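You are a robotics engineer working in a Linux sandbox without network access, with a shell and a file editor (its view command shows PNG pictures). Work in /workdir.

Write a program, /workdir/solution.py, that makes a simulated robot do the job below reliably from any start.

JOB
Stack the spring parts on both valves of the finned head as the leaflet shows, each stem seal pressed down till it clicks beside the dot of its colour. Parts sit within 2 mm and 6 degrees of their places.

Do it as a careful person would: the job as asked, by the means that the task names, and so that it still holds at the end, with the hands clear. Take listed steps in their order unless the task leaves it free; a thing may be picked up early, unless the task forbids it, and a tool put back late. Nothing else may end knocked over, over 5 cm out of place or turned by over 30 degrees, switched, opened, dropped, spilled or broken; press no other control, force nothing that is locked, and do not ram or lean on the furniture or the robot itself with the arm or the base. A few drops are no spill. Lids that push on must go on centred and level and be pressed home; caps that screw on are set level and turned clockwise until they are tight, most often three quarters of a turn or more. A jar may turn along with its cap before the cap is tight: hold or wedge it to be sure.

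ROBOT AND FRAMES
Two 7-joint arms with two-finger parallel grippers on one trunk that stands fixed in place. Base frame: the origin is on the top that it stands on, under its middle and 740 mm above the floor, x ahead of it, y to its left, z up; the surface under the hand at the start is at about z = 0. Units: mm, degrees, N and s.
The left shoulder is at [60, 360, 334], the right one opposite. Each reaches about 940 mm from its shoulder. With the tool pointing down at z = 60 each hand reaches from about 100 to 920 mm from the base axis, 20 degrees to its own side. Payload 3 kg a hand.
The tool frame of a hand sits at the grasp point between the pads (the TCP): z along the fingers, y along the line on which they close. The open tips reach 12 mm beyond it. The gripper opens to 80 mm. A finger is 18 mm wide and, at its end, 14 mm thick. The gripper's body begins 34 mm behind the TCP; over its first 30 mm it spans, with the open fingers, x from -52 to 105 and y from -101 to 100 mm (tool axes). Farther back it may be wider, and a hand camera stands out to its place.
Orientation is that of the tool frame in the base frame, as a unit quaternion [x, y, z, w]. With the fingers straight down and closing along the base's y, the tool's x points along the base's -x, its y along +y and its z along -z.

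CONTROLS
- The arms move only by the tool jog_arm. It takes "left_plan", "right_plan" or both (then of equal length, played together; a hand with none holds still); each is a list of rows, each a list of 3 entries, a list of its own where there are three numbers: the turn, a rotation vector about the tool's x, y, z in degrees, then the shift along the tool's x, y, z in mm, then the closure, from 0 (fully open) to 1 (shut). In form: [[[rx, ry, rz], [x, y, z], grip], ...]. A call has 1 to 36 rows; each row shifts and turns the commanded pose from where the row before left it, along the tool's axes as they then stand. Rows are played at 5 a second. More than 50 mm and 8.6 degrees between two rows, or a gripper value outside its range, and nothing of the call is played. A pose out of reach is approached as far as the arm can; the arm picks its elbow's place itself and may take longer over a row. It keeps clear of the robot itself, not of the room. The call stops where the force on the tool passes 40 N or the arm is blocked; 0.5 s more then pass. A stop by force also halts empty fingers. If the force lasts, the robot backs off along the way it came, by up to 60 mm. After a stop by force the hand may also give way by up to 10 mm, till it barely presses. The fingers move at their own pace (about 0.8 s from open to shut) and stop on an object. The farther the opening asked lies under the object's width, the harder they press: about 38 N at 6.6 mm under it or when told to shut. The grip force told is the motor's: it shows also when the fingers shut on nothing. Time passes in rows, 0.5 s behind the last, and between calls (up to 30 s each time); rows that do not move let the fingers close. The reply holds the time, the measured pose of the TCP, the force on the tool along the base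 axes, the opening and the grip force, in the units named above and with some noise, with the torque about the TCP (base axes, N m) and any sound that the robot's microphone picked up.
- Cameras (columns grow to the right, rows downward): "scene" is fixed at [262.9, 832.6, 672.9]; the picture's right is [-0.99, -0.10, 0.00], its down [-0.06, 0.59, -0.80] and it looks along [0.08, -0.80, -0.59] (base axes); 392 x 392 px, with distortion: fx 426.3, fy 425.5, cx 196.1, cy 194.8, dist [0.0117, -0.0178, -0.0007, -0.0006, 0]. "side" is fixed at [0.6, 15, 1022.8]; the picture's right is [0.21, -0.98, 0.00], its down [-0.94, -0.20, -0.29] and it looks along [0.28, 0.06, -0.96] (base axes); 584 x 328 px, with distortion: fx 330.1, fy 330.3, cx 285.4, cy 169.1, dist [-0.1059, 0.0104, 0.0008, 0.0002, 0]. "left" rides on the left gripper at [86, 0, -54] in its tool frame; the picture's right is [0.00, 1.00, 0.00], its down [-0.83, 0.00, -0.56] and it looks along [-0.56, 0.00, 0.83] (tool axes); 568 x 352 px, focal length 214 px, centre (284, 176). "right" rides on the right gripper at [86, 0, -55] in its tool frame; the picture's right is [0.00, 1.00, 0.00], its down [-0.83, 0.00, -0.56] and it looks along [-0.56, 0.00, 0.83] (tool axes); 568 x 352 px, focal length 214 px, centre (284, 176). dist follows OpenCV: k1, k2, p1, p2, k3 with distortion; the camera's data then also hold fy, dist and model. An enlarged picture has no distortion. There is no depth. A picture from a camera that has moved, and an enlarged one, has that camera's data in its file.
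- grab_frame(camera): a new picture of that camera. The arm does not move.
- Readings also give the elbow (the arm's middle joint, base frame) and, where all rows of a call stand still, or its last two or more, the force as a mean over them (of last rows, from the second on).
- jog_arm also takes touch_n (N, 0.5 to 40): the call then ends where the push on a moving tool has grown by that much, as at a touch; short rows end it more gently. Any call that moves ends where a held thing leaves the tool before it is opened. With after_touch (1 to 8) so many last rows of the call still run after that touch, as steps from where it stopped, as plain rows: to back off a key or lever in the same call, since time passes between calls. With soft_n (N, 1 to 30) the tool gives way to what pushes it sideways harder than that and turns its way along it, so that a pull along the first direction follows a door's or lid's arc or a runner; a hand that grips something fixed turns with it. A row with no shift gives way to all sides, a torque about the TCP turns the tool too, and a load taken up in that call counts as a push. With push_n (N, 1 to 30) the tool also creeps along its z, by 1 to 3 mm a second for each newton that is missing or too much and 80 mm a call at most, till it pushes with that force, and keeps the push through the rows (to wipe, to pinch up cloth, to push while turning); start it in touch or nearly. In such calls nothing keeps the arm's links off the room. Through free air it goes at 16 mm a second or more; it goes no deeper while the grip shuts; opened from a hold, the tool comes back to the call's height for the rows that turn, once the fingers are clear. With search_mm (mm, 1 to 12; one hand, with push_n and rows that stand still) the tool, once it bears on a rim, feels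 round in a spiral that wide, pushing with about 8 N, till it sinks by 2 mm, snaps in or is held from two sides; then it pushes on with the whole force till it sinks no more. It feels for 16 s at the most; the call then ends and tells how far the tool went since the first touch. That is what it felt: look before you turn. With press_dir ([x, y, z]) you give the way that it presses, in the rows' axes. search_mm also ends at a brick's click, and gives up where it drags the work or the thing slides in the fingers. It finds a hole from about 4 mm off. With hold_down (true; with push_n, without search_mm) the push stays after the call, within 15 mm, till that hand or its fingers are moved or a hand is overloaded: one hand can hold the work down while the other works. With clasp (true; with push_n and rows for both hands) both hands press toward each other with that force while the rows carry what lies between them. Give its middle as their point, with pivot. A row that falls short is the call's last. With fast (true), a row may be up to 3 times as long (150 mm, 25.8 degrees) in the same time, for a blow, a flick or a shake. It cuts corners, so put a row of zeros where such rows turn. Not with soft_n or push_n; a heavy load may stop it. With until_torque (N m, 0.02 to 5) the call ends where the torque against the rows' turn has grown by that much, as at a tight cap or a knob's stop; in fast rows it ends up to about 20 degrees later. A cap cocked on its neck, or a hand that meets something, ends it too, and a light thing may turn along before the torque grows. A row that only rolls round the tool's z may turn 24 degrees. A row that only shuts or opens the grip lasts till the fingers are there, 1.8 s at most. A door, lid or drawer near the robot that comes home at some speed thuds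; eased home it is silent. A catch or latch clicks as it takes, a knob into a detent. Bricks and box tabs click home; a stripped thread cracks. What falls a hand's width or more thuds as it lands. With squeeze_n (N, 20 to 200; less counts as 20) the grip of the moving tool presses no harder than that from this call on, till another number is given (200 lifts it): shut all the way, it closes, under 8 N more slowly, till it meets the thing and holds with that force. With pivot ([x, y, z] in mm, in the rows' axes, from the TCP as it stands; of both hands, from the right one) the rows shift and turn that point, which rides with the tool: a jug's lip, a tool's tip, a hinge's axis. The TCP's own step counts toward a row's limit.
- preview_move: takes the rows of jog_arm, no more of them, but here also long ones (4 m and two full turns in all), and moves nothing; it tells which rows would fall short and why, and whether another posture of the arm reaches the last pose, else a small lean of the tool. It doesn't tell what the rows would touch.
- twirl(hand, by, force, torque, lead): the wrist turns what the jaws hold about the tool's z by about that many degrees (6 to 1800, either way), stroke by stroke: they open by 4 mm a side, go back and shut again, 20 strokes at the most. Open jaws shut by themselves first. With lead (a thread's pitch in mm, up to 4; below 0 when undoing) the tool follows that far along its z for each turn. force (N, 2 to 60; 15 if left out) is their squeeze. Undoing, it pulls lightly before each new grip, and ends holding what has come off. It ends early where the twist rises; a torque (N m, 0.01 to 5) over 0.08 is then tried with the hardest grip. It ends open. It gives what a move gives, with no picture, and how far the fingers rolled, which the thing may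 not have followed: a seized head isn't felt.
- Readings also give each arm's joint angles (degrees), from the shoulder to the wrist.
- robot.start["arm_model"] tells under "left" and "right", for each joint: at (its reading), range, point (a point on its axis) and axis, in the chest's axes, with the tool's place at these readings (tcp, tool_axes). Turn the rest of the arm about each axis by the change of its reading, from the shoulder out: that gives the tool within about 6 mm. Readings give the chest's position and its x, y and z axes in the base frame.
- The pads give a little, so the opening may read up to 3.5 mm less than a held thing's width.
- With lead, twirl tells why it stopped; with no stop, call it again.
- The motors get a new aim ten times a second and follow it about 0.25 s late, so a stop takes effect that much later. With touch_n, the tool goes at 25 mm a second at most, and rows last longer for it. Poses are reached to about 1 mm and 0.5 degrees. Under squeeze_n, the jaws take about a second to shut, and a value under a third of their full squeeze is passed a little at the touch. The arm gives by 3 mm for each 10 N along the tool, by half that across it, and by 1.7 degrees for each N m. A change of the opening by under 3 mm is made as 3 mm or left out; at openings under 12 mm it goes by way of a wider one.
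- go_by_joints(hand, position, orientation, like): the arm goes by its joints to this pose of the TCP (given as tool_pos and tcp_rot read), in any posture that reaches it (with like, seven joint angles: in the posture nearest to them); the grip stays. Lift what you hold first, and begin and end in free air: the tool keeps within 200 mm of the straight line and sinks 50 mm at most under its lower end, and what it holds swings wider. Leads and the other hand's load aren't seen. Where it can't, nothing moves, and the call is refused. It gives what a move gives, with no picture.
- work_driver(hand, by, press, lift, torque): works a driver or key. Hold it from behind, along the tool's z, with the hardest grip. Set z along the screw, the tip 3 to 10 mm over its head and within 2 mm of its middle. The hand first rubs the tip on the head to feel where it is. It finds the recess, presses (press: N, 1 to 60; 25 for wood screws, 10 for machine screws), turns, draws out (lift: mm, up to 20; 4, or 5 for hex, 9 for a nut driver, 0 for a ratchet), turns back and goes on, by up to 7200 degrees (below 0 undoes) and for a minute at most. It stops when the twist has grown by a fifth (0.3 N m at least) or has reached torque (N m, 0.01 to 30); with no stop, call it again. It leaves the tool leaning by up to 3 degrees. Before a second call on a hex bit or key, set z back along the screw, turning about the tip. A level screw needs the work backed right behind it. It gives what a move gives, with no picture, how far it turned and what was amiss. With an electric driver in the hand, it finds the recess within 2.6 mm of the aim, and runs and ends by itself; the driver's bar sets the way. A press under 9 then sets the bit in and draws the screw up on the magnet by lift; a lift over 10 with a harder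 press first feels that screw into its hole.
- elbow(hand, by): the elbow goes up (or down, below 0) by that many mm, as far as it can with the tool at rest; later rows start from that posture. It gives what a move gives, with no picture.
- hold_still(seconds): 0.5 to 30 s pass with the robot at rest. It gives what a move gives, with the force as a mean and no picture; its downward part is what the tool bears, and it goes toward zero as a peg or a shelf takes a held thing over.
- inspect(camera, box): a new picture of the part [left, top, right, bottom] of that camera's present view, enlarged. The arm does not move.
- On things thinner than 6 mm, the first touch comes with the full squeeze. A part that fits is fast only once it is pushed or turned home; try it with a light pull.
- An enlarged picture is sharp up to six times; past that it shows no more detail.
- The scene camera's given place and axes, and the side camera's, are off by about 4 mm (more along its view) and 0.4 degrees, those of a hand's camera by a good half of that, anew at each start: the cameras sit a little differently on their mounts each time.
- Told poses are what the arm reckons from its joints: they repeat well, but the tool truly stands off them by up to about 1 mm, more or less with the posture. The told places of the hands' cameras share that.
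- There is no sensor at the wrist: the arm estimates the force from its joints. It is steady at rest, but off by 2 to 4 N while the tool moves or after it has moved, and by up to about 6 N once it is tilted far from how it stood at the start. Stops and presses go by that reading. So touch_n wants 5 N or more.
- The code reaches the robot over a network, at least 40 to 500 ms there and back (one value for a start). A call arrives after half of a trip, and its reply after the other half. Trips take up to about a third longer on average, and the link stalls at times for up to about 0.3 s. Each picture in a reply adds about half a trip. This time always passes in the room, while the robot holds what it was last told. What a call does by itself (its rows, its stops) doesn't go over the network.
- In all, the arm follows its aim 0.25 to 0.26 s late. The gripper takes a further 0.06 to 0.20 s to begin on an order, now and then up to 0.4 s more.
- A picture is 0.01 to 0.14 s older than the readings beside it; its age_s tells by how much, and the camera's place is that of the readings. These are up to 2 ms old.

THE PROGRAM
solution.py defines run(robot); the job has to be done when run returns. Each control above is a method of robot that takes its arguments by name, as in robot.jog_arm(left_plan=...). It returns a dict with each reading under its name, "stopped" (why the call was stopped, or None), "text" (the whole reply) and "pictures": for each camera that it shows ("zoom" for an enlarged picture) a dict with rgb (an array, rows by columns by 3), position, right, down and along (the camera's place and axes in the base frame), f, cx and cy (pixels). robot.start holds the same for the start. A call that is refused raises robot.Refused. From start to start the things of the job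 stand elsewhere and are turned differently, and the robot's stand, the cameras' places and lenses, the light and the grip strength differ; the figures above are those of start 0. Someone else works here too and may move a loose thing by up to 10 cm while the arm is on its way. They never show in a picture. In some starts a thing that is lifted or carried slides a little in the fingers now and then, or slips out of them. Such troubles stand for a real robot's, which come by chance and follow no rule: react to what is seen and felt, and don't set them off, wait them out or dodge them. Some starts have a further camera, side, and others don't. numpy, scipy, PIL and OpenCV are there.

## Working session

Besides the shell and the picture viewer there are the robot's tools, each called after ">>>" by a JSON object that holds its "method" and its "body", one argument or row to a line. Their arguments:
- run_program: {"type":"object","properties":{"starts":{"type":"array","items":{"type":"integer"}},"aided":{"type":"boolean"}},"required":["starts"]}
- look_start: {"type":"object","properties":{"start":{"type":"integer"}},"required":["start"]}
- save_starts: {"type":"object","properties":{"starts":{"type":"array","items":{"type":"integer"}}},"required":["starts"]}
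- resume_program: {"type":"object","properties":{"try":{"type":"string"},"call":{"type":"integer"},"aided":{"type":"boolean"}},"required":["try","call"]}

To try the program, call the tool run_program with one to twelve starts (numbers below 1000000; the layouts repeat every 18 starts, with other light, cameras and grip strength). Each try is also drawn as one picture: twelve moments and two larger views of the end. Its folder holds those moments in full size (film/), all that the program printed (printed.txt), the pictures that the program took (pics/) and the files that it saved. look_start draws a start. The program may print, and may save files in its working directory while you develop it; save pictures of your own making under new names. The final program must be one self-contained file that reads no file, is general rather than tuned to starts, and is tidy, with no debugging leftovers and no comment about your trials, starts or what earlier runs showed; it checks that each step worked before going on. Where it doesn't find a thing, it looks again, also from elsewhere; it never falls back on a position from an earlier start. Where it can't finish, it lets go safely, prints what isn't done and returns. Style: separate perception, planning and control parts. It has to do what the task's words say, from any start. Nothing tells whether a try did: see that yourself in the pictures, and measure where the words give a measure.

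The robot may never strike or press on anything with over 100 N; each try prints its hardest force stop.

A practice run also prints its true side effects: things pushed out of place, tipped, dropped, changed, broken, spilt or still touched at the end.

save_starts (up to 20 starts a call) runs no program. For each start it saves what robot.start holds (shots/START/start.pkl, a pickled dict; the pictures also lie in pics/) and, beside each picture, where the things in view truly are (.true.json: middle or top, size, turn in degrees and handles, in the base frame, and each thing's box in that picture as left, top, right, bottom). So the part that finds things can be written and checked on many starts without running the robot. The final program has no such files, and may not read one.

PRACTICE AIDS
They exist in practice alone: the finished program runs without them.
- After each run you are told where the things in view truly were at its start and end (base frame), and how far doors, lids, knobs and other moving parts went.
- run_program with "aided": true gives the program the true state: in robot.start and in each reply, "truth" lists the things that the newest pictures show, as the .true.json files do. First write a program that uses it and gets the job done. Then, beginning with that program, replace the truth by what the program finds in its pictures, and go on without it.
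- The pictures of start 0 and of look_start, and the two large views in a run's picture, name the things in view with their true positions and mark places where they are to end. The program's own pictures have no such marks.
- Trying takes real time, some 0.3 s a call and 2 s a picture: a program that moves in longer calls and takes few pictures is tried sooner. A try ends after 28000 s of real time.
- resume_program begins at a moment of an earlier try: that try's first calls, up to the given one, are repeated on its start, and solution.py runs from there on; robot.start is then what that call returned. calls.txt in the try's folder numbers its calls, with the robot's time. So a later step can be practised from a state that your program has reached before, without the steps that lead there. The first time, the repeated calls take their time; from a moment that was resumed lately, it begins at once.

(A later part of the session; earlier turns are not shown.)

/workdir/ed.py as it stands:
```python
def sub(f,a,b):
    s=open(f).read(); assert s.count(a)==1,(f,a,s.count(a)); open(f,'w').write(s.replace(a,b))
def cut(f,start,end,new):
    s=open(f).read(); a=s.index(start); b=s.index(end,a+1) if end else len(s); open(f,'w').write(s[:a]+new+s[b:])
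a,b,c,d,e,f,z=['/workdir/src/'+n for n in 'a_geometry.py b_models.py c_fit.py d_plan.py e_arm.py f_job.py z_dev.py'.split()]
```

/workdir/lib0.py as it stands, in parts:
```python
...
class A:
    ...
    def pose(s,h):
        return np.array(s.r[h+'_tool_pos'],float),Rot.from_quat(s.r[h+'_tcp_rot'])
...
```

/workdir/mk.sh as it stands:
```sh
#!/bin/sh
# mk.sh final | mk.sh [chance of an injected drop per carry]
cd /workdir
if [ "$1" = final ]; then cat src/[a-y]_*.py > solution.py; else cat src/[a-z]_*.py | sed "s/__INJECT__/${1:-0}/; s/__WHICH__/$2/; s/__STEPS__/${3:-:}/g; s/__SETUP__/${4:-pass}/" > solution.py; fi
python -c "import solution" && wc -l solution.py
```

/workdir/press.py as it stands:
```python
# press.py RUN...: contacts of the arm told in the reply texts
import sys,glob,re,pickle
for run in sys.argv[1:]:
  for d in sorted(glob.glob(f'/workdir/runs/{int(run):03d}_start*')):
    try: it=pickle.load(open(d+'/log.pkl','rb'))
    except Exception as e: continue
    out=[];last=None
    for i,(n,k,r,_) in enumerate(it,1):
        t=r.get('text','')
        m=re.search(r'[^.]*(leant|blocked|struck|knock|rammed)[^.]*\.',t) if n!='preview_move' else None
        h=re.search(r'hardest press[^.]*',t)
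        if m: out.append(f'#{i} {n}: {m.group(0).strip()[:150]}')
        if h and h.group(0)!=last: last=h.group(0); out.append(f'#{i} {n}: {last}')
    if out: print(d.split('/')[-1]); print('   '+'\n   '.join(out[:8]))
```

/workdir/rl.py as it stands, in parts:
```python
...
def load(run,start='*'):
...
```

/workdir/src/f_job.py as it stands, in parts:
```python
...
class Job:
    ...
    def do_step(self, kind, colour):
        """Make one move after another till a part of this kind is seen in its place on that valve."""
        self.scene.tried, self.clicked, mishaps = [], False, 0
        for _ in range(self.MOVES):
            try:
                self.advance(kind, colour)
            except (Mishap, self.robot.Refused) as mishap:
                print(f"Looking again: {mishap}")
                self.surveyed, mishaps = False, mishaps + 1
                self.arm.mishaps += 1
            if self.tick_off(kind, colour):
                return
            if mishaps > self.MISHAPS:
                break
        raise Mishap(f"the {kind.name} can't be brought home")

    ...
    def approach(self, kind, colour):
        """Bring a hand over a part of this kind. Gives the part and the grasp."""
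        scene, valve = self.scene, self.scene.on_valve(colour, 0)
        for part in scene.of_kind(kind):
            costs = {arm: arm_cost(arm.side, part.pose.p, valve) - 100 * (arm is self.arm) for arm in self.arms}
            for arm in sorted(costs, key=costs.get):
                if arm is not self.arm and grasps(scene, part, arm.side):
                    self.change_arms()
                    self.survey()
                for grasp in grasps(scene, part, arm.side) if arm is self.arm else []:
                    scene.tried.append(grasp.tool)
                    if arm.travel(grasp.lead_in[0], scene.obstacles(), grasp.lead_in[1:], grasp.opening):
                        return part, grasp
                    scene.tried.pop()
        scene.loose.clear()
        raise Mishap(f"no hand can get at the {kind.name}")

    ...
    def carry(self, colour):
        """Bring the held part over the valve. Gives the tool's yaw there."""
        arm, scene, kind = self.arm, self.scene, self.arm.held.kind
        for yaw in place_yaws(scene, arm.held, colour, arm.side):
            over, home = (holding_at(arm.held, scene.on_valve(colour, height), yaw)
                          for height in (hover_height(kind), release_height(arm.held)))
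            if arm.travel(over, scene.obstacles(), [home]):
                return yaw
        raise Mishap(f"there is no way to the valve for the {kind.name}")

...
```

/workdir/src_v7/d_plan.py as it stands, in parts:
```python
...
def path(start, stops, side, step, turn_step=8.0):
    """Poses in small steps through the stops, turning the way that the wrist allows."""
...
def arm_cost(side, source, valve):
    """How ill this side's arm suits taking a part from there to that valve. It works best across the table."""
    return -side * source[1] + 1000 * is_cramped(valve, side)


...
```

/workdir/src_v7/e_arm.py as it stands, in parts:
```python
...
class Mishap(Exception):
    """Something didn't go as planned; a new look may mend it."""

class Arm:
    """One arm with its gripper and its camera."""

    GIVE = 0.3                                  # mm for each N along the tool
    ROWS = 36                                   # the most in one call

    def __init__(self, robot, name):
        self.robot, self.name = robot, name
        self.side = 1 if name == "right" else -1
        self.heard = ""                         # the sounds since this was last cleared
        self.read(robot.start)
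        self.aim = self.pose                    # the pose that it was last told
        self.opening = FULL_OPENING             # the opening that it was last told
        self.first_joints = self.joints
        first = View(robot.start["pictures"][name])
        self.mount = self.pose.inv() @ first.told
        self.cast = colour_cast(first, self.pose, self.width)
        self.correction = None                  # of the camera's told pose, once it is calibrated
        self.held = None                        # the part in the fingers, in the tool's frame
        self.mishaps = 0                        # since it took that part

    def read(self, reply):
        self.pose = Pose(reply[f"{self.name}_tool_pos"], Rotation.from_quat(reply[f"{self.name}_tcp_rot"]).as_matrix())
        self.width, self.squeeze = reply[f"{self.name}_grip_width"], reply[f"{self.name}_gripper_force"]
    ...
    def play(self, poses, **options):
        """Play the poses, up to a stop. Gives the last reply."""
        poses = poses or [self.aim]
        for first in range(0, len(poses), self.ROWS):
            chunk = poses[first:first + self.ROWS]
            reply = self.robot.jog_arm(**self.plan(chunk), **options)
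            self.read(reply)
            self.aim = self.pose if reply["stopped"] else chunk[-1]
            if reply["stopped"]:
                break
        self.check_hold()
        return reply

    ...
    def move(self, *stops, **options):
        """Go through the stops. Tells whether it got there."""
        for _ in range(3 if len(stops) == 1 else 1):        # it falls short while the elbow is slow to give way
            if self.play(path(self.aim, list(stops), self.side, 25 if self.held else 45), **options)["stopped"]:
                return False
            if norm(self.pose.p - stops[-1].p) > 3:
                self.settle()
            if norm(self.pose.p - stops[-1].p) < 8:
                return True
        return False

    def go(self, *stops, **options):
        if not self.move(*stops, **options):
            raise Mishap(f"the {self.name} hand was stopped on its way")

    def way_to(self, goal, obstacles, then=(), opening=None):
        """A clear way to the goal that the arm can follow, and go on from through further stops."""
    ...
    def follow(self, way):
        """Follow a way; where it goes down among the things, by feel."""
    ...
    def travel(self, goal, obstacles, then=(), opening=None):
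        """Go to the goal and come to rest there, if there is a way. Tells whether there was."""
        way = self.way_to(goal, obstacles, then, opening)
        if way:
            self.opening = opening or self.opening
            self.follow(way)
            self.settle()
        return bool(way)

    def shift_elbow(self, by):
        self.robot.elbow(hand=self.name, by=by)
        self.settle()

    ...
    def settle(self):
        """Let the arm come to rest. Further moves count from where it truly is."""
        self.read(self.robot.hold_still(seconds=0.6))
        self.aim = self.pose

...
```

>>> {"method": "run_program", "body": {
  "starts": [200,207,138,140,143,16]
}}

```text
start 200: the program ran to its end; ended at 312 s after 206 calls; force stops 0; side effects: none; picture: runs/058_start200/film.png
truly, at the start (base frame, mm): finned head middle [314.0, 0.0, 54.0], turned -151.0 degrees; spring seat middle [272.0, 155.0, 16.0], turned -90.0 degrees; inner spring middle [270.0, -237.0, 23.0], turned -80.0 degrees; outer spring middle [282.0, -306.0, 25.0], turned -80.0 degrees; spring retainer middle [272.0, 265.0, 16.0], turned -90.0 degrees; spring seat middle [328.0, 155.0, 16.0], turned -90.0 degrees; inner spring middle [325.0, -227.0, 23.0], turned -80.0 degrees; outer spring middle [337.0, -296.0, 25.0], turned -80.0 degrees; spring retainer middle [328.0, 265.0, 16.0], turned -90.0 degrees; green stem seal middle [272.0, 210.0, 11.0], turned -90.0 degrees; red stem seal middle [328.0, 210.0, 11.0], turned -90.0 degrees; spring leaflet middle [548.0, -49.0, 133.0], turned -88.0 degrees; seal tray middle [300.0, 210.0, 9.0], turned -90.0 degrees
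truly, at the end (base frame, mm): finned head middle [314.0, 1.0, 54.0], turned -151.0 degrees; spring seat middle [339.0, 15.0, 61.0], turned -75.0 degrees; inner spring middle [270.0, -237.0, 23.0], turned -80.0 degrees; outer spring middle [282.0, -306.0, 25.0], turned -80.0 degrees; spring retainer middle [272.0, 265.0, 16.0], turned -90.0 degrees; spring seat middle [289.0, -13.0, 61.0], turned -75.0 degrees; inner spring middle [325.0, -227.0, 23.0], turned -80.0 degrees; outer spring middle [337.0, -296.0, 25.0], turned -80.0 degrees; spring retainer middle [328.0, 265.0, 16.0], turned -90.0 degrees; green stem seal middle [340.0, 15.0, 71.0], turned -78.0 degrees; red stem seal middle [289.0, -13.0, 71.0], turned -91.0 degrees; spring leaflet middle [548.0, -49.0, 133.0], turned -88.0 degrees; seal tray middle [300.0, 210.0, 9.0], turned -90.0 degrees; spring tray middle [304.0, -267.0, 8.0], turned -80.0 degrees
Giving up: test slice done. Not done: inner spring by the red dot, inner spring by the green dot, outer spring by the red dot, outer spring by the green dot, spring retainer by the red dot, spring retainer by the green dot

start 207: the program ran to its end; ended at 260 s after 233 calls; force stops 3, the hardest at 40 N; side effects: none; picture: runs/058_start207/film.png
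truly, at the start (base frame, mm): finned head middle [171.0, -98.0, 54.0], turned -166.0 degrees; spring seat middle [222.0, 55.0, 16.0], turned -90.0 degrees; inner spring middle [225.0, -312.0, 23.0], turned -101.0 degrees; outer spring middle [212.0, -381.0, 25.0], turned -101.0 degrees; spring retainer middle [222.0, 165.0, 16.0], turned -90.0 degrees; spring seat middle [278.0, 55.0, 16.0], turned -90.0 degrees; inner spring middle [280.0, -323.0, 23.0], turned -101.0 degrees; outer spring middle [267.0, -392.0, 25.0], turned -101.0 degrees; spring retainer middle [278.0, 165.0, 16.0], turned -90.0 degrees; green stem seal middle [222.0, 110.0, 11.0], turned -90.0 degrees; red stem seal middle [278.0, 110.0, 11.0], turned -90.0 degrees; spring leaflet middle [541.0, -98.0, 133.0], turned -86.0 degrees; spring tray middle [246.0, -352.0, 8.0], turned -101.0 degrees; seal tray middle [250.0, 110.0, 9.0], turned -90.0 degrees
truly, at the end (base frame, mm): finned head middle [170.0, -100.0, 54.0], turned -166.0 degrees; spring seat middle [142.0, -107.0, 61.0], turned 105.0 degrees; inner spring middle [225.0, -312.0, 23.0], turned -101.0 degrees; outer spring middle [212.0, -381.0, 25.0], turned -101.0 degrees; spring retainer middle [222.0, 165.0, 16.0], turned -90.0 degrees; spring seat middle [198.0, -92.0, 61.0], turned -90.0 degrees; inner spring middle [280.0, -323.0, 23.0], turned -101.0 degrees; outer spring middle [267.0, -392.0, 25.0], turned -101.0 degrees; spring retainer middle [278.0, 165.0, 16.0], turned -90.0 degrees; green stem seal middle [199.0, -92.0, 71.0], turned -90.0 degrees; red stem seal middle [142.0, -107.0, 71.0], turned -91.0 degrees; seal tray middle [250.0, 110.0, 9.0], turned -90.0 degrees; spring leaflet middle [541.0, -98.0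, 133.0], turned -86.0 degrees
Giving up: test slice done. Not done: inner spring by the red dot, inner spring by the green dot, outer spring by the red dot, outer spring by the green dot, spring retainer by the red dot, spring retainer by the green dot

start 138: the program ran to its end; ended at 378 s after 245 calls; force stops 0; side effects: none; picture: runs/058_start138/film.png
truly, at the start (base frame, mm): finned head middle [250.0, -101.0, 54.0], turned -12.0 degrees; spring seat middle [273.0, 54.0, 16.0], turned -87.0 degrees; inner spring middle [270.0, -311.0, 23.0], turned -103.0 degrees; outer spring middle [255.0, -380.0, 25.0], turned -103.0 degrees; spring retainer middle [267.0, 164.0, 16.0], turned -87.0 degrees; spring seat middle [329.0, 58.0, 16.0], turned -87.0 degrees; inner spring middle [325.0, -324.0, 23.0], turned -103.0 degrees; outer spring middle [309.0, -392.0, 25.0], turned -103.0 degrees; spring retainer middle [323.0, 167.0, 16.0], turned -87.0 degrees; green stem seal middle [270.0, 109.0, 11.0], turned -87.0 degrees; red stem seal middle [326.0, 113.0, 11.0], turned -87.0 degrees; spring leaflet middle [569.0, -214.0, 133.0], turned -88.0 degrees; spring tray middle [290.0, -352.0, 8.0], turned -103.0 degrees; seal tray middle [298.0, 111.0, 9.0], turned -87.0 degrees
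truly, at the end (base frame, mm): finned head middle [250.0, -101.0, 54.0], turned -12.0 degrees; spring seat middle [278.0, -107.0, 61.0], turned 167.0 degrees; inner spring middle [270.0, -311.0, 23.0], turned -103.0 degrees; outer spring middle [255.0, -380.0, 25.0], turned -103.0 degrees; spring retainer middle [266.0, 164.0, 16.0], turned -87.0 degrees; spring seat middle [221.0, -95.0, 61.0], turned 168.0 degrees; inner spring middle [325.0, -324.0, 23.0], turned -103.0 degrees; outer spring middle [309.0, -392.0, 25.0], turned -103.0 degrees; spring retainer middle [322.0, 167.0, 16.0], turned -87.0 degrees; green stem seal middle [221.0, -95.0, 71.0], turned -60.0 degrees; red stem seal middle [278.0, -107.0, 71.0], turned -87.0 degrees; seal tray middle [298.0, 111.0, 9.0], turned -87.0 degrees; spring leaflet middle [569.0, -214.0, 133.0], turned -88.0 degrees
Looking again: the green stem seal slipped out of the fingers
Giving up: test slice done. Not done: inner spring by the red dot, inner spring by the green dot, outer spring by the red dot, outer spring by the green dot, spring retainer by the red dot, spring retainer by the green dot

start 140: the program ran to its end; ended at 248 s after 203 calls; force stops 0; side effects: none; picture: runs/058_start140/film.png
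truly, at the start (base frame, mm): finned head middle [185.0, 61.0, 54.0], turned 74.0 degrees; spring seat middle [227.0, 206.0, 16.0], turned -91.0 degrees; inner spring middle [231.0, -202.0, 23.0], turned -59.0 degrees; outer spring middle [267.0, -262.0, 25.0], turned -59.0 degrees; spring retainer middle [230.0, 316.0, 16.0], turned -91.0 degrees; spring seat middle [283.0, 205.0, 16.0], turned -91.0 degrees; inner spring middle [280.0, -174.0, 23.0], turned -59.0 degrees; outer spring middle [315.0, -234.0, 25.0], turned -59.0 degrees; spring retainer middle [286.0, 315.0, 16.0], turned -91.0 degrees; green stem seal middle [229.0, 261.0, 11.0], turned -91.0 degrees; red stem seal middle [285.0, 260.0, 11.0], turned -91.0 degrees; spring leaflet middle [515.0, 98.0, 133.0], turned -87.0 degrees; seal tray middle [257.0, 261.0, 9.0], turned -91.0 degrees
truly, at the end (base frame, mm): finned head middle [185.0, 60.0, 54.0], turned 74.0 degrees; spring seat middle [193.0, 88.0, 61.0], turned 163.0 degrees; inner spring middle [231.0, -202.0, 23.0], turned -59.0 degrees; outer spring middle [267.0, -262.0, 25.0], turned -59.0 degrees; spring retainer middle [230.0, 317.0, 16.0], turned -91.0 degrees; spring seat middle [177.0, 32.0, 61.0], turned -151.0 degrees; inner spring middle [280.0, -174.0, 23.0], turned -59.0 degrees; outer spring middle [315.0, -234.0, 25.0], turned -59.0 degrees; spring retainer middle [286.0, 315.0, 16.0], turned -91.0 degrees; green stem seal middle [177.0, 32.0, 71.0], turned -88.0 degrees; red stem seal middle [193.0, 88.0, 71.0], turned -90.0 degrees; spring leaflet middle [515.0, 98.0, 133.0], turned -87.0 degrees; spring tray middle [273.0, -218.0, 8.0], turned -59.0 degrees; seal tray middle [257.0, 261.0, 9.0], turned -91.0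 degrees
Giving up: test slice done. Not done: inner spring by the red dot, inner spring by the green dot, outer spring by the red dot, outer spring by the green dot, spring retainer by the red dot, spring retainer by the green dot

start 143: the program ran to its end; ended at 605 s after 499 calls; force stops 0; side effects: none; picture: runs/058_start143/film.png
truly, at the start (base frame, mm): finned head middle [263.0, -110.0, 54.0], turned 152.0 degrees; spring seat middle [222.0, 55.0, 16.0], turned -90.0 degrees; inner spring middle [238.0, -325.0, 23.0], turned -68.0 degrees; outer spring middle [264.0, -390.0, 25.0], turned -68.0 degrees; spring retainer middle [222.0, 165.0, 16.0], turned -90.0 degrees; spring seat middle [278.0, 55.0, 16.0], turned -90.0 degrees; inner spring middle [290.0, -304.0, 23.0], turned -68.0 degrees; outer spring middle [316.0, -369.0, 25.0], turned -68.0 degrees; spring retainer middle [278.0, 165.0, 16.0], turned -90.0 degrees; green stem seal middle [222.0, 110.0, 11.0], turned -90.0 degrees; red stem seal middle [278.0, 110.0, 11.0], turned -90.0 degrees; spring leaflet middle [495.0, -97.0, 133.0], turned -87.0 degrees; spring tray middle [277.0, -347.0, 8.0], turned -68.0 degrees; seal tray middle [250.0, 110.0, 9.0], turned -90.0 degrees
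truly, at the end (base frame, mm): finned head middle [181.0, -124.0, 54.0], turned 153.0 degrees; spring seat middle [222.0, 55.0, 16.0], turned -90.0 degrees; inner spring middle [238.0, -325.0, 23.0], turned -68.0 degrees; outer spring middle [264.0, -390.0, 25.0], turned -68.0 degrees; spring retainer middle [222.0, 165.0, 16.0], turned -90.0 degrees; spring seat middle [278.0, 55.0, 16.0], turned -90.0 degrees; inner spring middle [290.0, -304.0, 23.0], turned -68.0 degrees; outer spring middle [316.0, -369.0, 25.0], turned -68.0 degrees; spring retainer middle [278.0, 165.0, 16.0], turned -90.0 degrees; green stem seal middle [222.0, 110.0, 11.0], turned -90.0 degrees; red stem seal middle [278.0, 110.0, 11.0], turned -90.0 degrees; spring leaflet middle [495.0, -97.0, 133.0], turned -87.0 degrees; seal tray middle [250.0, 110.0, 9.0], turned -90.0 degrees
Looking again: the head isn't where it was
Looking again: the right hand was stopped on its way
Looking again: the right hand was stopped on its way
Looking again: the right hand was stopped on its way
Looking again: the right hand was stopped on its way
Looking again: the right hand was stopped on its way
Looking again: the right hand was stopped on its way
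Looking again: the right hand was stopped on its way
Looking again: the right hand was stopped on its way
Looking again: the right hand was stopped on its way
Looking again: the right hand was stopped on its way
Looking again: the right hand was stopped on its way
Giving up: the spring seat can't be brought home. Not done: spring seat by the red dot, spring seat by the green dot, red stem seal by the red dot, green stem seal by the green dot, inner spring by the red dot, inner spring by the green dot, outer spring by the red dot, outer spring by the green dot, spring retainer by the red dot, spring retainer by the green dot

start 16: the program ran to its end; ended at 312 s after 252 calls; force stops 1, the hardest at 40 N; side effects: none; picture: runs/058_start16/film.png
truly, at the start (base frame, mm): finned head middle [335.0, -38.0, 54.0], turned -170.0 degrees; spring seat middle [278.0, 148.0, 16.0], turned -80.0 degrees; inner spring middle [275.0, -236.0, 23.0], turned -69.0 degrees; outer spring middle [300.0, -301.0, 25.0], turned -69.0 degrees; spring retainer middle [258.0, 256.0, 16.0], turned -80.0 degrees; spring seat middle [333.0, 158.0, 16.0], turned -80.0 degrees; inner spring middle [327.0, -215.0, 23.0], turned -69.0 degrees; outer spring middle [352.0, -280.0, 25.0], turned -69.0 degrees; spring retainer middle [313.0, 266.0, 16.0], turned -80.0 degrees; green stem seal middle [268.0, 202.0, 11.0], turned -80.0 degrees; red stem seal middle [323.0, 212.0, 11.0], turned -80.0 degrees; spring leaflet middle [572.0, 51.0, 133.0], turned -89.0 degrees; spring tray middle [313.0, -258.0, 8.0], turned -69.0 degrees; seal tray middle [296.0, 207.0, 9.0], turned -80.0 degrees
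truly, at the end (base frame, mm): finned head middle [335.0, -38.0, 54.0], turned -170.0 degrees; spring seat middle [306.0, -43.0, 61.0], turned -79.0 degrees; inner spring middle [275.0, -236.0, 23.0], turned -69.0 degrees; outer spring middle [300.0, -301.0, 25.0], turned -69.0 degrees; spring retainer middle [258.0, 256.0, 16.0], turned -80.0 degrees; spring seat middle [363.0, -33.0, 61.0], turned -104.0 degrees; inner spring middle [327.0, -215.0, 23.0], turned -69.0 degrees; outer spring middle [352.0, -280.0, 25.0], turned -69.0 degrees; spring retainer middle [313.0, 266.0, 16.0], turned -80.0 degrees; green stem seal middle [363.0, -33.0, 71.0], turned -70.0 degrees; red stem seal middle [306.0, -43.0, 71.0], turned -80.0 degrees; spring leaflet middle [572.0, 51.0, 133.0], turned -89.0 degrees; seal tray middle [295.0, 207.0, 9.0], turned -80.0 degrees; spring tray middle [313.0, -258.0, 8.0], turned -69.0 degrees
Looking again: the spring seat slipped out of the fingers
Giving up: test slice done. Not done: inner spring by the red dot, inner spring by the green dot, outer spring by the red dot, outer spring by the green dot, spring retainer by the red dot, spring retainer by the green dot
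```

```bash
cd /workdir && cut -c1-230 runs/058_start143/trace.txt | sed -n 1,95p; python press.py 058 | tail
```

```text
STEP spring seat red #2 t [2.2]
 survey left #6
   #11 head OK s 0.89 [ 259.41 -108.76   57.49] 151.82 px 2.6
   #15 head OK s 0.88 [ 260.37 -108.61   57.53] 151.78 px 2.6
   #19 head OK s 0.85 [ 265.86 -109.3    57.47] 151.84 px 2.6
   #23 head no s 0.13 [ 273.46 -118.69   57.22] 146.84 px 2.8
!! MISHAP #23 the head isn't where it was
 survey left #26
   #31 head OK s 0.90 [ 177.06 -122.07   58.  ] 152.71 px 2.3
   #35 head OK s 0.89 [ 177.71 -122.16   57.16] 152.64 px 2.6
   #39 head OK s 0.86 [ 183.5  -122.85   57.53] 152.68 px 2.6
   #43 head OK s 0.88 [ 183.25 -122.78   57.58] 152.69 px 2.7
   #47 head OK s 0.87 [ 181.43 -120.21   57.58] 152.67 px 2.7
   #51 head OK s 0.90 [ 178.55 -122.33   57.42] 152.61 px 2.8
   calibration [-0.17  1.75  1.15] [-0.16 -0.04 -0.05] 0.11
 survey right #63
   #68 head OK s 0.92 [ 181.21 -123.4    60.92] 152.72 px 2.3
   #73 head OK s 0.93 [ 181.1  -123.22   60.97] 152.72 px 2.6
   #82 head OK s 0.90 [ 181.12 -123.9    60.89] 152.69 px 2.6
!! MISHAP #90 the right hand was stopped on its way
 survey right #93
   #98 head OK s 0.92 [ 181.41 -123.33   60.98] 152.67 px 2.4
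   #107 head OK s 0.95 [ 181.1  -123.12   61.17] 152.67 px 2.6
   #122 head OK s 0.90 [ 181.52 -124.03   61.13] 152.68 px 2.6
!! MISHAP #130 the right hand was stopped on its way
 survey right #133
   #138 head OK s 0.93 [ 181.44 -123.4    61.03] 152.70 px 2.4
   #147 head OK s 0.94 [ 180.97 -123.13   60.97] 152.68 px 2.6
   #163 head OK s 0.90 [ 181.39 -124.14   61.13] 152.70 px 2.6
!! MISHAP #171 the right hand was stopped on its way
 survey right #174
   #179 head OK s 0.93 [ 181.4  -123.39   60.81] 152.73 px 2.4
   #188 head OK s 0.94 [ 181.15 -123.18   61.04] 152.69 px 2.6
   #204 head OK s 0.91 [ 181.44 -123.97   60.86] 152.71 px 2.6
!! MISHAP #212 the right hand was stopped on its way
 survey right #215
   #220 head OK s 0.92 [ 181.26 -123.29   60.88] 152.69 px 2.4
   #229 head OK s 0.93 [ 181.09 -123.09   61.32] 152.73 px 2.6
   #247 head OK s 0.90 [ 181.4  -124.24   61.04] 152.69 px 2.6
!! MISHAP #255 the right hand was stopped on its way
 survey right #258
   #263 head OK s 0.92 [ 181.49 -123.32   60.96] 152.72 px 2.4
   #272 head OK s 0.94 [ 180.92 -123.05   61.07] 152.72 px 2.6
   #287 head OK s 0.90 [ 181.6  -124.38   60.95] 152.72 px 2.6
!! MISHAP #295 the right hand was stopped on its way
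 survey right #298
   #303 head OK s 0.92 [ 181.3  -123.32   60.89] 152.72 px 2.4
   #312 head OK s 0.93 [ 181.   -123.3    60.92] 152.69 px 2.6
   #327 head OK s 0.90 [ 181.22 -124.29   61.1 ] 152.67 px 2.6
!! MISHAP #335 the right hand was stopped on its way
 survey right #338
   #343 head OK s 0.93 [ 181.4  -123.23   60.86] 152.68 px 2.4
   #352 head OK s 0.94 [ 180.68 -123.16   61.28] 152.69 px 2.6
   #367 head OK s 0.90 [ 181.36 -123.9    61.11] 152.72 px 2.6
!! MISHAP #375 the right hand was stopped on its way
 survey right #378
   #383 head OK s 0.93 [ 181.29 -123.25   60.86] 152.70 px 2.4
   #392 head OK s 0.94 [ 181.06 -123.39   60.95] 152.70 px 2.6
   #408 head OK s 0.89 [ 181.48 -124.02   61.03] 152.68 px 2.6
!! MISHAP #416 the right hand was stopped on its way
 survey right #419
   #424 head OK s 0.93 [ 181.08 -122.93   60.95] 152.67 px 2.4
   #433 head OK s 0.94 [ 181.08 -123.01   60.65] 152.70 px 2.6
   #448 head OK s 0.90 [ 181.45 -124.38   61.08] 152.72 px 2.6
!! MISHAP #456 the right hand was stopped on its way
 survey right #459
   #464 head OK s 0.93 [ 181.32 -123.28   61.  ] 152.69 px 2.4
   #473 head OK s 0.94 [ 180.89 -123.16   61.17] 152.69 px 2.6
   #488 head OK s 0.90 [ 181.68 -124.28   61.2 ] 152.69 px 2.6
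!! MISHAP #496 the right hand was stopped on its way
!! MISHAP #496 the spring seat can't be brought home
END real 328 s cpu 32 s #499
```

View /workdir/runs/058_start143/film.png

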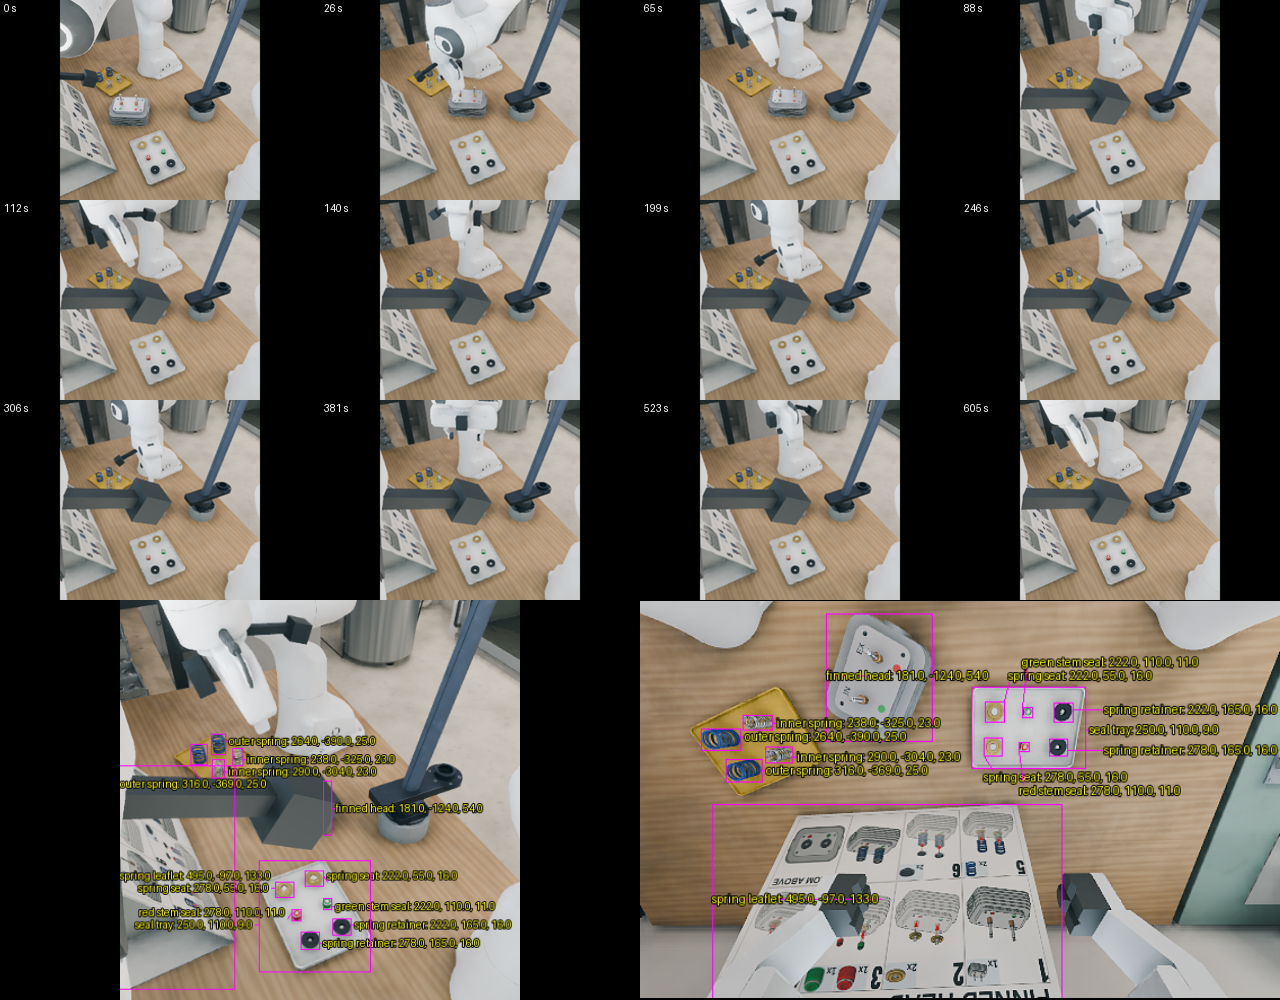

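```bash
cd /workdir && cat jt.py; python jt.py 058 143 80 93 right; python - <<'EOF'
import pickle
L=pickle.load(open('runs/058_start143/log.pkl','rb'))
for i in range(82,91):
    n,k,d,_=L[i]
    print(i+1,n,len(k.get('right_plan',[])),d['text'][:420].replace('\n',' | ') if n=='preview_move' else (d.get('stopped'), [l for l in d['text'].split('\n') if ':' not in l[:22]]))
EOF
sed -n '/def aim/,/def find_trays/p' src/f_job.py
```

```text
import sys,pickle,glob,numpy as np
np.set_printoptions(suppress=True,precision=0,linewidth=200)
d=glob.glob(f'/workdir/runs/{int(sys.argv[1]):03d}_start{sys.argv[2]}')[0]; h=sys.argv[5]
it=pickle.load(open(d+'/log.pkl','rb'))
for i in range(int(sys.argv[3]),int(sys.argv[4])+1):
    n,k,r,_=it[i-1]
    if h+'_elbow' in r: print(i,n,{a:(len(b) if a.endswith('plan') else b) for a,b in k.items() if a in('left_plan','right_plan','touch_n')},r['time'],np.round(r[h+'_tool_pos'],1).tolist(),np.array(r[h+'_joint angles']),np.array(r[h+'_elbow']),(r['stopped'] or '')[:110],[l for l in r['text'].split('\n') if not l.startswith(('left','right','time','chest','stops so'))] if not r['stopped'] else '')
    elif n=='preview_move': print(i,n,r['text'][:150])
80 jog_arm {'right_plan': 4} 95.7 [181.4, -123.1, 321.3] [  72.  -55.   -8.  165.   -7.   70. -106.] [   3. -566.  581.]  []
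81 hold_still {} 97.0 [181.3, -123.1, 321.1] [  71.  -55.   -8.  165.   -7.   70. -106.] [   3. -566.  581.]  []
83 preview_move every row is in reach
84 jog_arm {'right_plan': 2} 98.8 [180.9, -123.8, 243.3] [  74.  -50.  -14.  174.  -13.   56. -103.] [  26. -547.  599.]  []
85 jog_arm {'right_plan': 2} 100.4 [181.0, -123.7, 182.9] [109. -62. -63. 174. -60.  64. -72.] [ 216. -581.  518.]  []
86 hold_still {} 101.7 [180.9, -123.8, 182.9] [109. -62. -63. 174. -60.  64. -72.] [ 215. -581.  518.]  []
87 jog_arm {'right_plan': 1} 102.6 [180.5, -123.7, 181.8] [109. -61. -63. 174. -60.  64. -72.] [ 215. -580.  519.]  []
88 hold_still {} 103.9 [180.5, -123.7, 181.8] [109. -61. -63. 174. -60.  64. -72.] [ 215. -580.  519.]  []
89 jog_arm {'right_plan': 1} 104.8 [180.5, -123.7, 181.8] [109. -61. -63. 174. -60.  64. -72.] [ 215. -580.  519.]  []
90 hold_still {} 106.1 [180.5, -123.7, 181.8] [109. -61. -63. 174. -60.  64. -72.] [ 215. -580.  519.]  []
91 preview_move every row is in reach
92 jog_arm {'right_plan': 24} 111.8 [290.2, 0.4, 360.1] [101. -24. -44. 132.  -4.  73.  63.] [ 131. -423.  647.]  []
93 hold_still {} 113.0 [290.1, 0.2, 359.9] [101. -24. -44. 132.  -4.  73.  63.] [ 131. -423.  647.]  []
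83 preview_move 3 every row is in reach
84 jog_arm 2 (None, ["right joints allow a turn about the tool's z of: [280.0, -150.0]"])
85 jog_arm 2 (None, ["right hand out of reach, approached as far as the arm can: row 2 (row 2: the arm would meet the robot's body; short by 17.0 mm and 0.0 degrees)", "right joints allow a turn about the tool's z of: [190.0, 0.0]"])
86 hold_still 0 (None, [])
87 jog_arm 1 (None, ["right hand out of reach, approached as far as the arm can: row 1 (row 1: the arm would meet the robot's body; short by 16.0 mm and 0.0 degrees)", "right joints allow a turn about the tool's z of: [190.0, 0.0]"])
88 hold_still 0 (None, [])
89 jog_arm 1 (None, ["right hand out of reach, approached as far as the arm can: row 1 (row 1: the arm would meet the robot's body; short by 16.0 mm and 0.0 degrees)", "right joints allow a turn about the tool's z of: [190.0, 0.0]"])
90 hold_still 0 (None, [])
91 preview_move 8 every row is in reach
    def aim(self, arm, pose):
        """Take the hand to a pose to look from. Tells whether there was room and a way."""
        obstacles = self.scene.obstacles()
        room = not is_cramped(wrist_of(pose), arm.side) and clearance(arm.shape, [pose], obstacles) > 15
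        return room and arm.travel(pose, obstacles)

    def find_head(self, arm, view):
        heads = (self.sight_head(arm, guess, 12)[1] for guess in head_guesses(view, self.scene.leaflet)[:4])
        return next(filter(None, heads), None)

    def spots(self, view, cue, kind):
        return likely_spots(view, cue, kind, self.scene.head, self.scene.leaflet, self.scene.parts())

    def stray_spots(self, arm, view, kind, overview):
        """Where a part of this kind may be that has left its peg, the likeliest first."""
        spots, likeness = [self.scene.handled[kind]], view.likeness(kind)
        if overview:
            earlier, parts = overview
            spots += self.spots(view, view.change(earlier, parts + self.scene.parts()), kind)[:2]
        spots += self.spots(view, likeness, kind)[:3]
        spots += [self.scene.on_valve(colour, kind.place + 6) for colour in VALVES]
        spots += self.spots(view, 2 * likeness * view.detail(), kind)[:2]
        return [spot for spot in spots if spot[1] * arm.side > -170]

    def find_stock(self, arm, view, kind, count):
        """Look for parts of this kind that stand on their pegs, till the scene has count of them."""
        scene = self.scene
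        for spot in self.spots(view, view.likeness(kind), kind)[:7]:
            free = all(norm((part.pose.p - spot)[:2]) > part.kind.shape.radius for part in scene.loose)
            if free and spot[2] < DECK_Z and len(scene.of_kind(kind)) < count:
                pose = self.sight(arm, kind, spun(kind.shape, Pose(spot)), 12, ON_ITS_LEVEL, scene.screens())
                if pose:
                    scene.loose.append(Part(kind, at_height(settled(kind.shape, pose), kind.stock_z)))

    def find_trays(self, arm):
```

```bash
cd /workdir && python - <<'EOF'
from ed import *
sub(e,'''class Arm:
    """One arm''','''class Shortfall(Mishap):
    """An arm can't reach a pose, though nothing is in its way."""


class Arm:
    """One arm''')
sub(e,'''        self.mishaps = 0                        # since it took that part
''','''        self.mishaps = 0                        # since it took that part
        self.shortfalls = 0                     # with any part in the fingers
        self.stopped = None                     # why its last rows were stopped, if they were
''')
sub(e,'''            self.aim = self.pose if reply["stopped"] else chunk[-1]
            if reply["stopped"]:
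                break
''','''            self.stopped = reply["stopped"]
            self.aim = self.pose if self.stopped else chunk[-1]
            if self.stopped:
                break
''')
sub(e,'''            if self.play(path(self.aim, list(stops), self.side, 25 if self.held else 45), **options)["stopped"]:
                return False
''','''            self.play(path(self.aim, list(stops), self.side, 25 if self.held else 45), **options)
            if self.stopped:
                return False
''')
sub(e,'''        if not self.move(*stops, **options):
            raise Mishap(f"the {self.name} hand was stopped on its way")
''','''        if self.move(*stops, **options):
            return
        if self.stopped:
            raise Mishap(f"the {self.name} hand was stopped on its way")
        raise Shortfall(f"the {self.name} hand fell short")
''')
cut(e,'''        """Go to the goal and come to rest there''','''    def shift_elbow''','''        """Go to the goal and come to rest there, if there is a way. Tells whether it got there."""
        way = self.way_to(goal, obstacles, then, opening)
        if way:
            self.opening = opening or self.opening
            with suppress(Shortfall):
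                self.follow(way)
                self.settle()
                return True
        return False

''')
sub(f,'''                self.arm.mishaps += 1
''','''                self.arm.mishaps += 1
                self.arm.shortfalls += isinstance(mishap, Shortfall) and bool(self.arm.held)
''')
sub(f,'''            costs = {arm: arm_cost(arm.side, part.pose.p, valve) - 100 * (arm is self.arm) for arm in self.arms}
''','''            costs = {arm: arm_cost(arm.side, part.pose.p, valve) + 250 * arm.shortfalls - 100 * (arm is self.arm)
                     for arm in self.arms}
''')
sub(f,'''        raise Mishap(f"there is no way to the valve''','''        raise Shortfall(f"there is no way to the valve''')
sub(f,'''Tells whether there was room and a way."""''','''Tells whether there was room, and it got there."""''')
EOF
./mk.sh 0 "" ":" "pass"; for s in 200 207 138 140 16; do echo == $s; grep -A6 OFFSET runs/058_start$s/trace.txt | grep -A7 "OFFSET \[ *-\?0\.[0-9]" | grep "touch_n\|push_n\|OFFSET\|MISHAP" | sed 's/the force on the tool//' | cut -c1-170; done
```

```text
2102 solution.py
== 200
    OFFSET [-0.23  0.56  0.  ]
    #164 right {'touch_n': 14} [288.5, -13.5, 112.7] F [-0.1, -0.2, -1.6] w 14.2 31.0   changed by as much as was asked; the c
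    #165 right {'touch_n': 14} [288.8, -13.8, 81.0] F [-3.2, -0.6, 2.8] w 14.2 31.1  
    #166 right {'push_n': 25} [288.7, -14.0, 78.6] F [-7.3, -7.3, 25.5] w 14.1 31.2 snap 
    OFFSET [0.53 0.28 0.  ]
    #194 right {'touch_n': 14} [340.5, 14.3, 113.4] F [-0.9, 0.6, -0.1] w 14.2 32.2   changed by as much as was asked; the c
    #195 right {'touch_n': 14} [340.0, 14.1, 112.8] F [0.8, 0.4, -0.5] w 14.2 32.4   changed by as much as was asked; the c
    #196 right {'push_n': 8, 'search_mm': 2} [339.4, 14.7, 85.6] F [1.5, -0.5, 1.0] w 14.2 32.9  it sank and bears again, or is held from two sides; the comm
    #197 right {'push_n': 25} [340.2, 14.5, 78.4] F [-3.6, -8.4, 24.7] w 14.1 32.1 snap 
== 207
    OFFSET [0.6  0.04 0.  ]
    #191 right {'touch_n': 14} [144.6, -104.9, 114.0] F [-0.7, -1.9, 0.3] w 14.2 30.9   changed by as much as was asked; the c
    #192 right {'touch_n': 14} [144.7, -104.8, 113.1] F [-0.8, -3.0, -1.1] w 14.2 30.5   changed by as much as was asked; the c
    #193 right {'push_n': 8, 'search_mm': 2} [142.6, -105.0, 84.9] F [0.5, -0.8, 2.2] w 14.2 31.3  it sank and bears again, or is held from two sides; the comm
    #194 right {'push_n': 25} [142.1, -105.6, 78.5] F [2.2, 1.5, -0.8] w 14.2 30.9 snap  passed its limit at 40 N (the readings
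    OFFSET [0.57 0.19 0.  ]
    #222 right {'touch_n': 14} [199.7, -91.2, 113.2] F [0.3, 0.0, 0.2] w 14.2 30.6   changed by as much as was asked; the c
    #223 right {'touch_n': 14} [199.5, -91.3, 112.9] F [-0.6, -0.6, -1.1] w 14.2 31.0   changed by as much as was asked; the c
    #224 right {'push_n': 8, 'search_mm': 2} [198.0, -91.8, 78.5] F [0.4, -1.6, 1.2] w 14.2 31.4 snap  passed its limit at 40 N (the readings
== 138
    OFFSET [-0.5  -0.33  0.  ]
    #170 right {'touch_n': 14} [278.8, -106.2, 81.6] F [-0.9, 0.4, 0.8] w 13.9 32.3   changed by as much as was asked; the c
    #171 right {'push_n': 25} [278.8, -105.9, 78.5] F [-6.5, -3.8, 25.4] w 14.0 32.6 snap 
    OFFSET [-0.16 -0.58  0.  ]
    #236 right {'touch_n': 14} [221.6, -95.3, 85.8] F [0.7, 0.0, -0.2] w 14.3 35.1   changed by as much as was asked; the c
    #237 right {'push_n': 25} [221.3, -95.5, 78.7] F [-3.0, -6.6, 25.4] w 14.2 35.0 snap 
!! MISHAP #242 test slice done
== 140
    OFFSET [-0.52  0.3   0.  ]
    #164 right {'touch_n': 14} [193.6, 88.8, 80.4] F [1.7, -0.7, 0.8] w 14.1 32.2   changed by as much as was asked; the c
    #165 right {'push_n': 25} [193.3, 88.7, 78.5] F [1.4, -8.1, 23.1] w 13.9 31.9 snap 
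    OFFSET [-0.56 -0.23  0.  ]
    #193 right {'touch_n': 14} [178.1, 32.7, 81.0] F [1.0, -0.4, 0.9] w 13.9 29.2   changed by as much as was asked; the c
    #194 right {'push_n': 25} [178.0, 32.6, 78.2] F [1.4, -8.5, 25.9] w 13.9 29.2 snap 
!! MISHAP #199 test slice done
== 16
    OFFSET [0.35 0.48 0.  ]
    #202 right {'touch_n': 14} [307.5, -41.7, 112.7] F [0.3, -1.6, 2.6] w 14.0 26.1   changed by as much as was asked; the c
    #203 right {'touch_n': 14} [307.4, -41.8, 112.6] F [0.2, -2.7, 1.4] w 14.4 26.6   changed by as much as was asked; the c
    #204 right {'push_n': 8, 'search_mm': 2} [306.8, -42.9, 80.2] F [0.3, -1.1, 1.8] w 14.4 26.2  it sank and bears again, or is held from two sides; the comm
    #205 right {'push_n': 25} [306.8, -42.6, 78.8] F [-5.2, -6.6, 22.8] w 14.4 26.6 snap 
    OFFSET [ 0.59 -0.11  0.  ]
    #232 right {'touch_n': 14} [365.0, -32.9, 79.4] F [-0.5, -0.9, 1.8] w 14.8 7.5  
    #235 right {'push_n': 25} [364.9, -33.0, 75.6] F [-0.2, -0.4, 1.2] w 14.4 26.7   passed its limit at 40 N (the readings
    #236 right {'push_n': 28} [365.2, -32.7, 75.4] F [-6.4, -7.4, 26.2] w 14.4 26.4  
    #243 right {'push_n': 30} [365.4, -33.0, 78.5] F [-6.8, -8.3, 25.9] w 14.4 26.9 snap 
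```

>>> {"method": "run_program", "body": {
  "starts": [143]
}}

```text
start 143: the program ran to its end; ended at 590 s after 508 calls; force stops 0; side effects: none; picture: runs/059_start143/film.png
truly, at the start (base frame, mm): finned head middle [263.0, -110.0, 54.0], turned 152.0 degrees; spring seat middle [222.0, 55.0, 16.0], turned -90.0 degrees; inner spring middle [238.0, -325.0, 23.0], turned -68.0 degrees; outer spring middle [264.0, -390.0, 25.0], turned -68.0 degrees; spring retainer middle [222.0, 165.0, 16.0], turned -90.0 degrees; spring seat middle [278.0, 55.0, 16.0], turned -90.0 degrees; inner spring middle [290.0, -304.0, 23.0], turned -68.0 degrees; outer spring middle [316.0, -369.0, 25.0], turned -68.0 degrees; spring retainer middle [278.0, 165.0, 16.0], turned -90.0 degrees; green stem seal middle [222.0, 110.0, 11.0], turned -90.0 degrees; red stem seal middle [278.0, 110.0, 11.0], turned -90.0 degrees; spring leaflet middle [495.0, -97.0, 133.0], turned -87.0 degrees; spring tray middle [277.0, -347.0, 8.0], turned -68.0 degrees; seal tray middle [250.0, 110.0, 9.0], turned -90.0 degrees
truly, at the end (base frame, mm): finned head middle [263.0, -110.0, 54.0], turned 152.0 degrees; spring seat middle [288.0, -124.0, 61.0], turned -104.0 degrees; inner spring middle [288.0, -124.0, 81.0], turned -39.0 degrees; outer spring middle [287.0, -124.0, 81.0], turned -99.0 degrees; spring retainer middle [288.0, -124.0, 99.0], turned -90.0 degrees; spring seat middle [237.0, -97.0, 61.0], turned -105.0 degrees; inner spring middle [237.0, -97.0, 81.0], turned -68.0 degrees; outer spring middle [236.0, -97.0, 81.0], turned -98.0 degrees; spring retainer middle [237.0, -97.0, 99.0], turned -91.0 degrees; green stem seal middle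 [288.0, -124.0, 71.0], turned -104.0 degrees; red stem seal middle [237.0, -97.0, 71.0], turned -106.0 degrees; spring leaflet middle [495.0, -97.0, 133.0], turned -87.0 degrees; seal tray middle [250.0, 110.0, 9.0], turned -90.0 degrees
```

>>> {"method": "resume_program", "body": {
  "try": "058_start143",
  "call": 26
}}

```text
start 143: the program ran to its end; ended at 690 s after 555 calls; force stops 0; side effects: none; picture: runs/060_start143/film.png
truly, at the start (base frame, mm): finned head middle [263.0, -110.0, 54.0], turned 152.0 degrees; spring seat middle [222.0, 55.0, 16.0], turned -90.0 degrees; inner spring middle [238.0, -325.0, 23.0], turned -68.0 degrees; outer spring middle [264.0, -390.0, 25.0], turned -68.0 degrees; spring retainer middle [222.0, 165.0, 16.0], turned -90.0 degrees; spring seat middle [278.0, 55.0, 16.0], turned -90.0 degrees; inner spring middle [290.0, -304.0, 23.0], turned -68.0 degrees; outer spring middle [316.0, -369.0, 25.0], turned -68.0 degrees; spring retainer middle [278.0, 165.0, 16.0], turned -90.0 degrees; green stem seal middle [222.0, 110.0, 11.0], turned -90.0 degrees; red stem seal middle [278.0, 110.0, 11.0], turned -90.0 degrees; spring leaflet middle [495.0, -97.0, 133.0], turned -87.0 degrees; spring tray middle [277.0, -347.0, 8.0], turned -68.0 degrees; seal tray middle [250.0, 110.0, 9.0], turned -90.0 degrees
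truly, at the end (base frame, mm): finned head middle [181.0, -124.0, 54.0], turned 153.0 degrees; spring seat middle [155.0, -111.0, 61.0], turned -120.0 degrees; inner spring middle [155.0, -111.0, 81.0], turned -9.0 degrees; outer spring middle [155.0, -111.0, 81.0], turned -53.0 degrees; spring retainer middle [155.0, -111.0, 99.0], turned -90.0 degrees; spring seat middle [206.0, -138.0, 61.0], turned -105.0 degrees; inner spring middle [206.0, -138.0, 81.0], turned -39.0 degrees; outer spring middle [206.0, -137.0, 81.0], turned -23.0 degrees; spring retainer middle [206.0, -137.0, 99.0], turned -75.0 degrees; green stem seal middle [206.0, -138.0, 71.0], turned -105.0 degrees; red stem seal middle [155.0, -111.0, 71.0], turned -90.0 degrees; spring leaflet middle [495.0, -97.0, 133.0], turned -87.0 degrees; seal tray middle [250.0, 110.0, 9.0], turned -90.0 degrees
```

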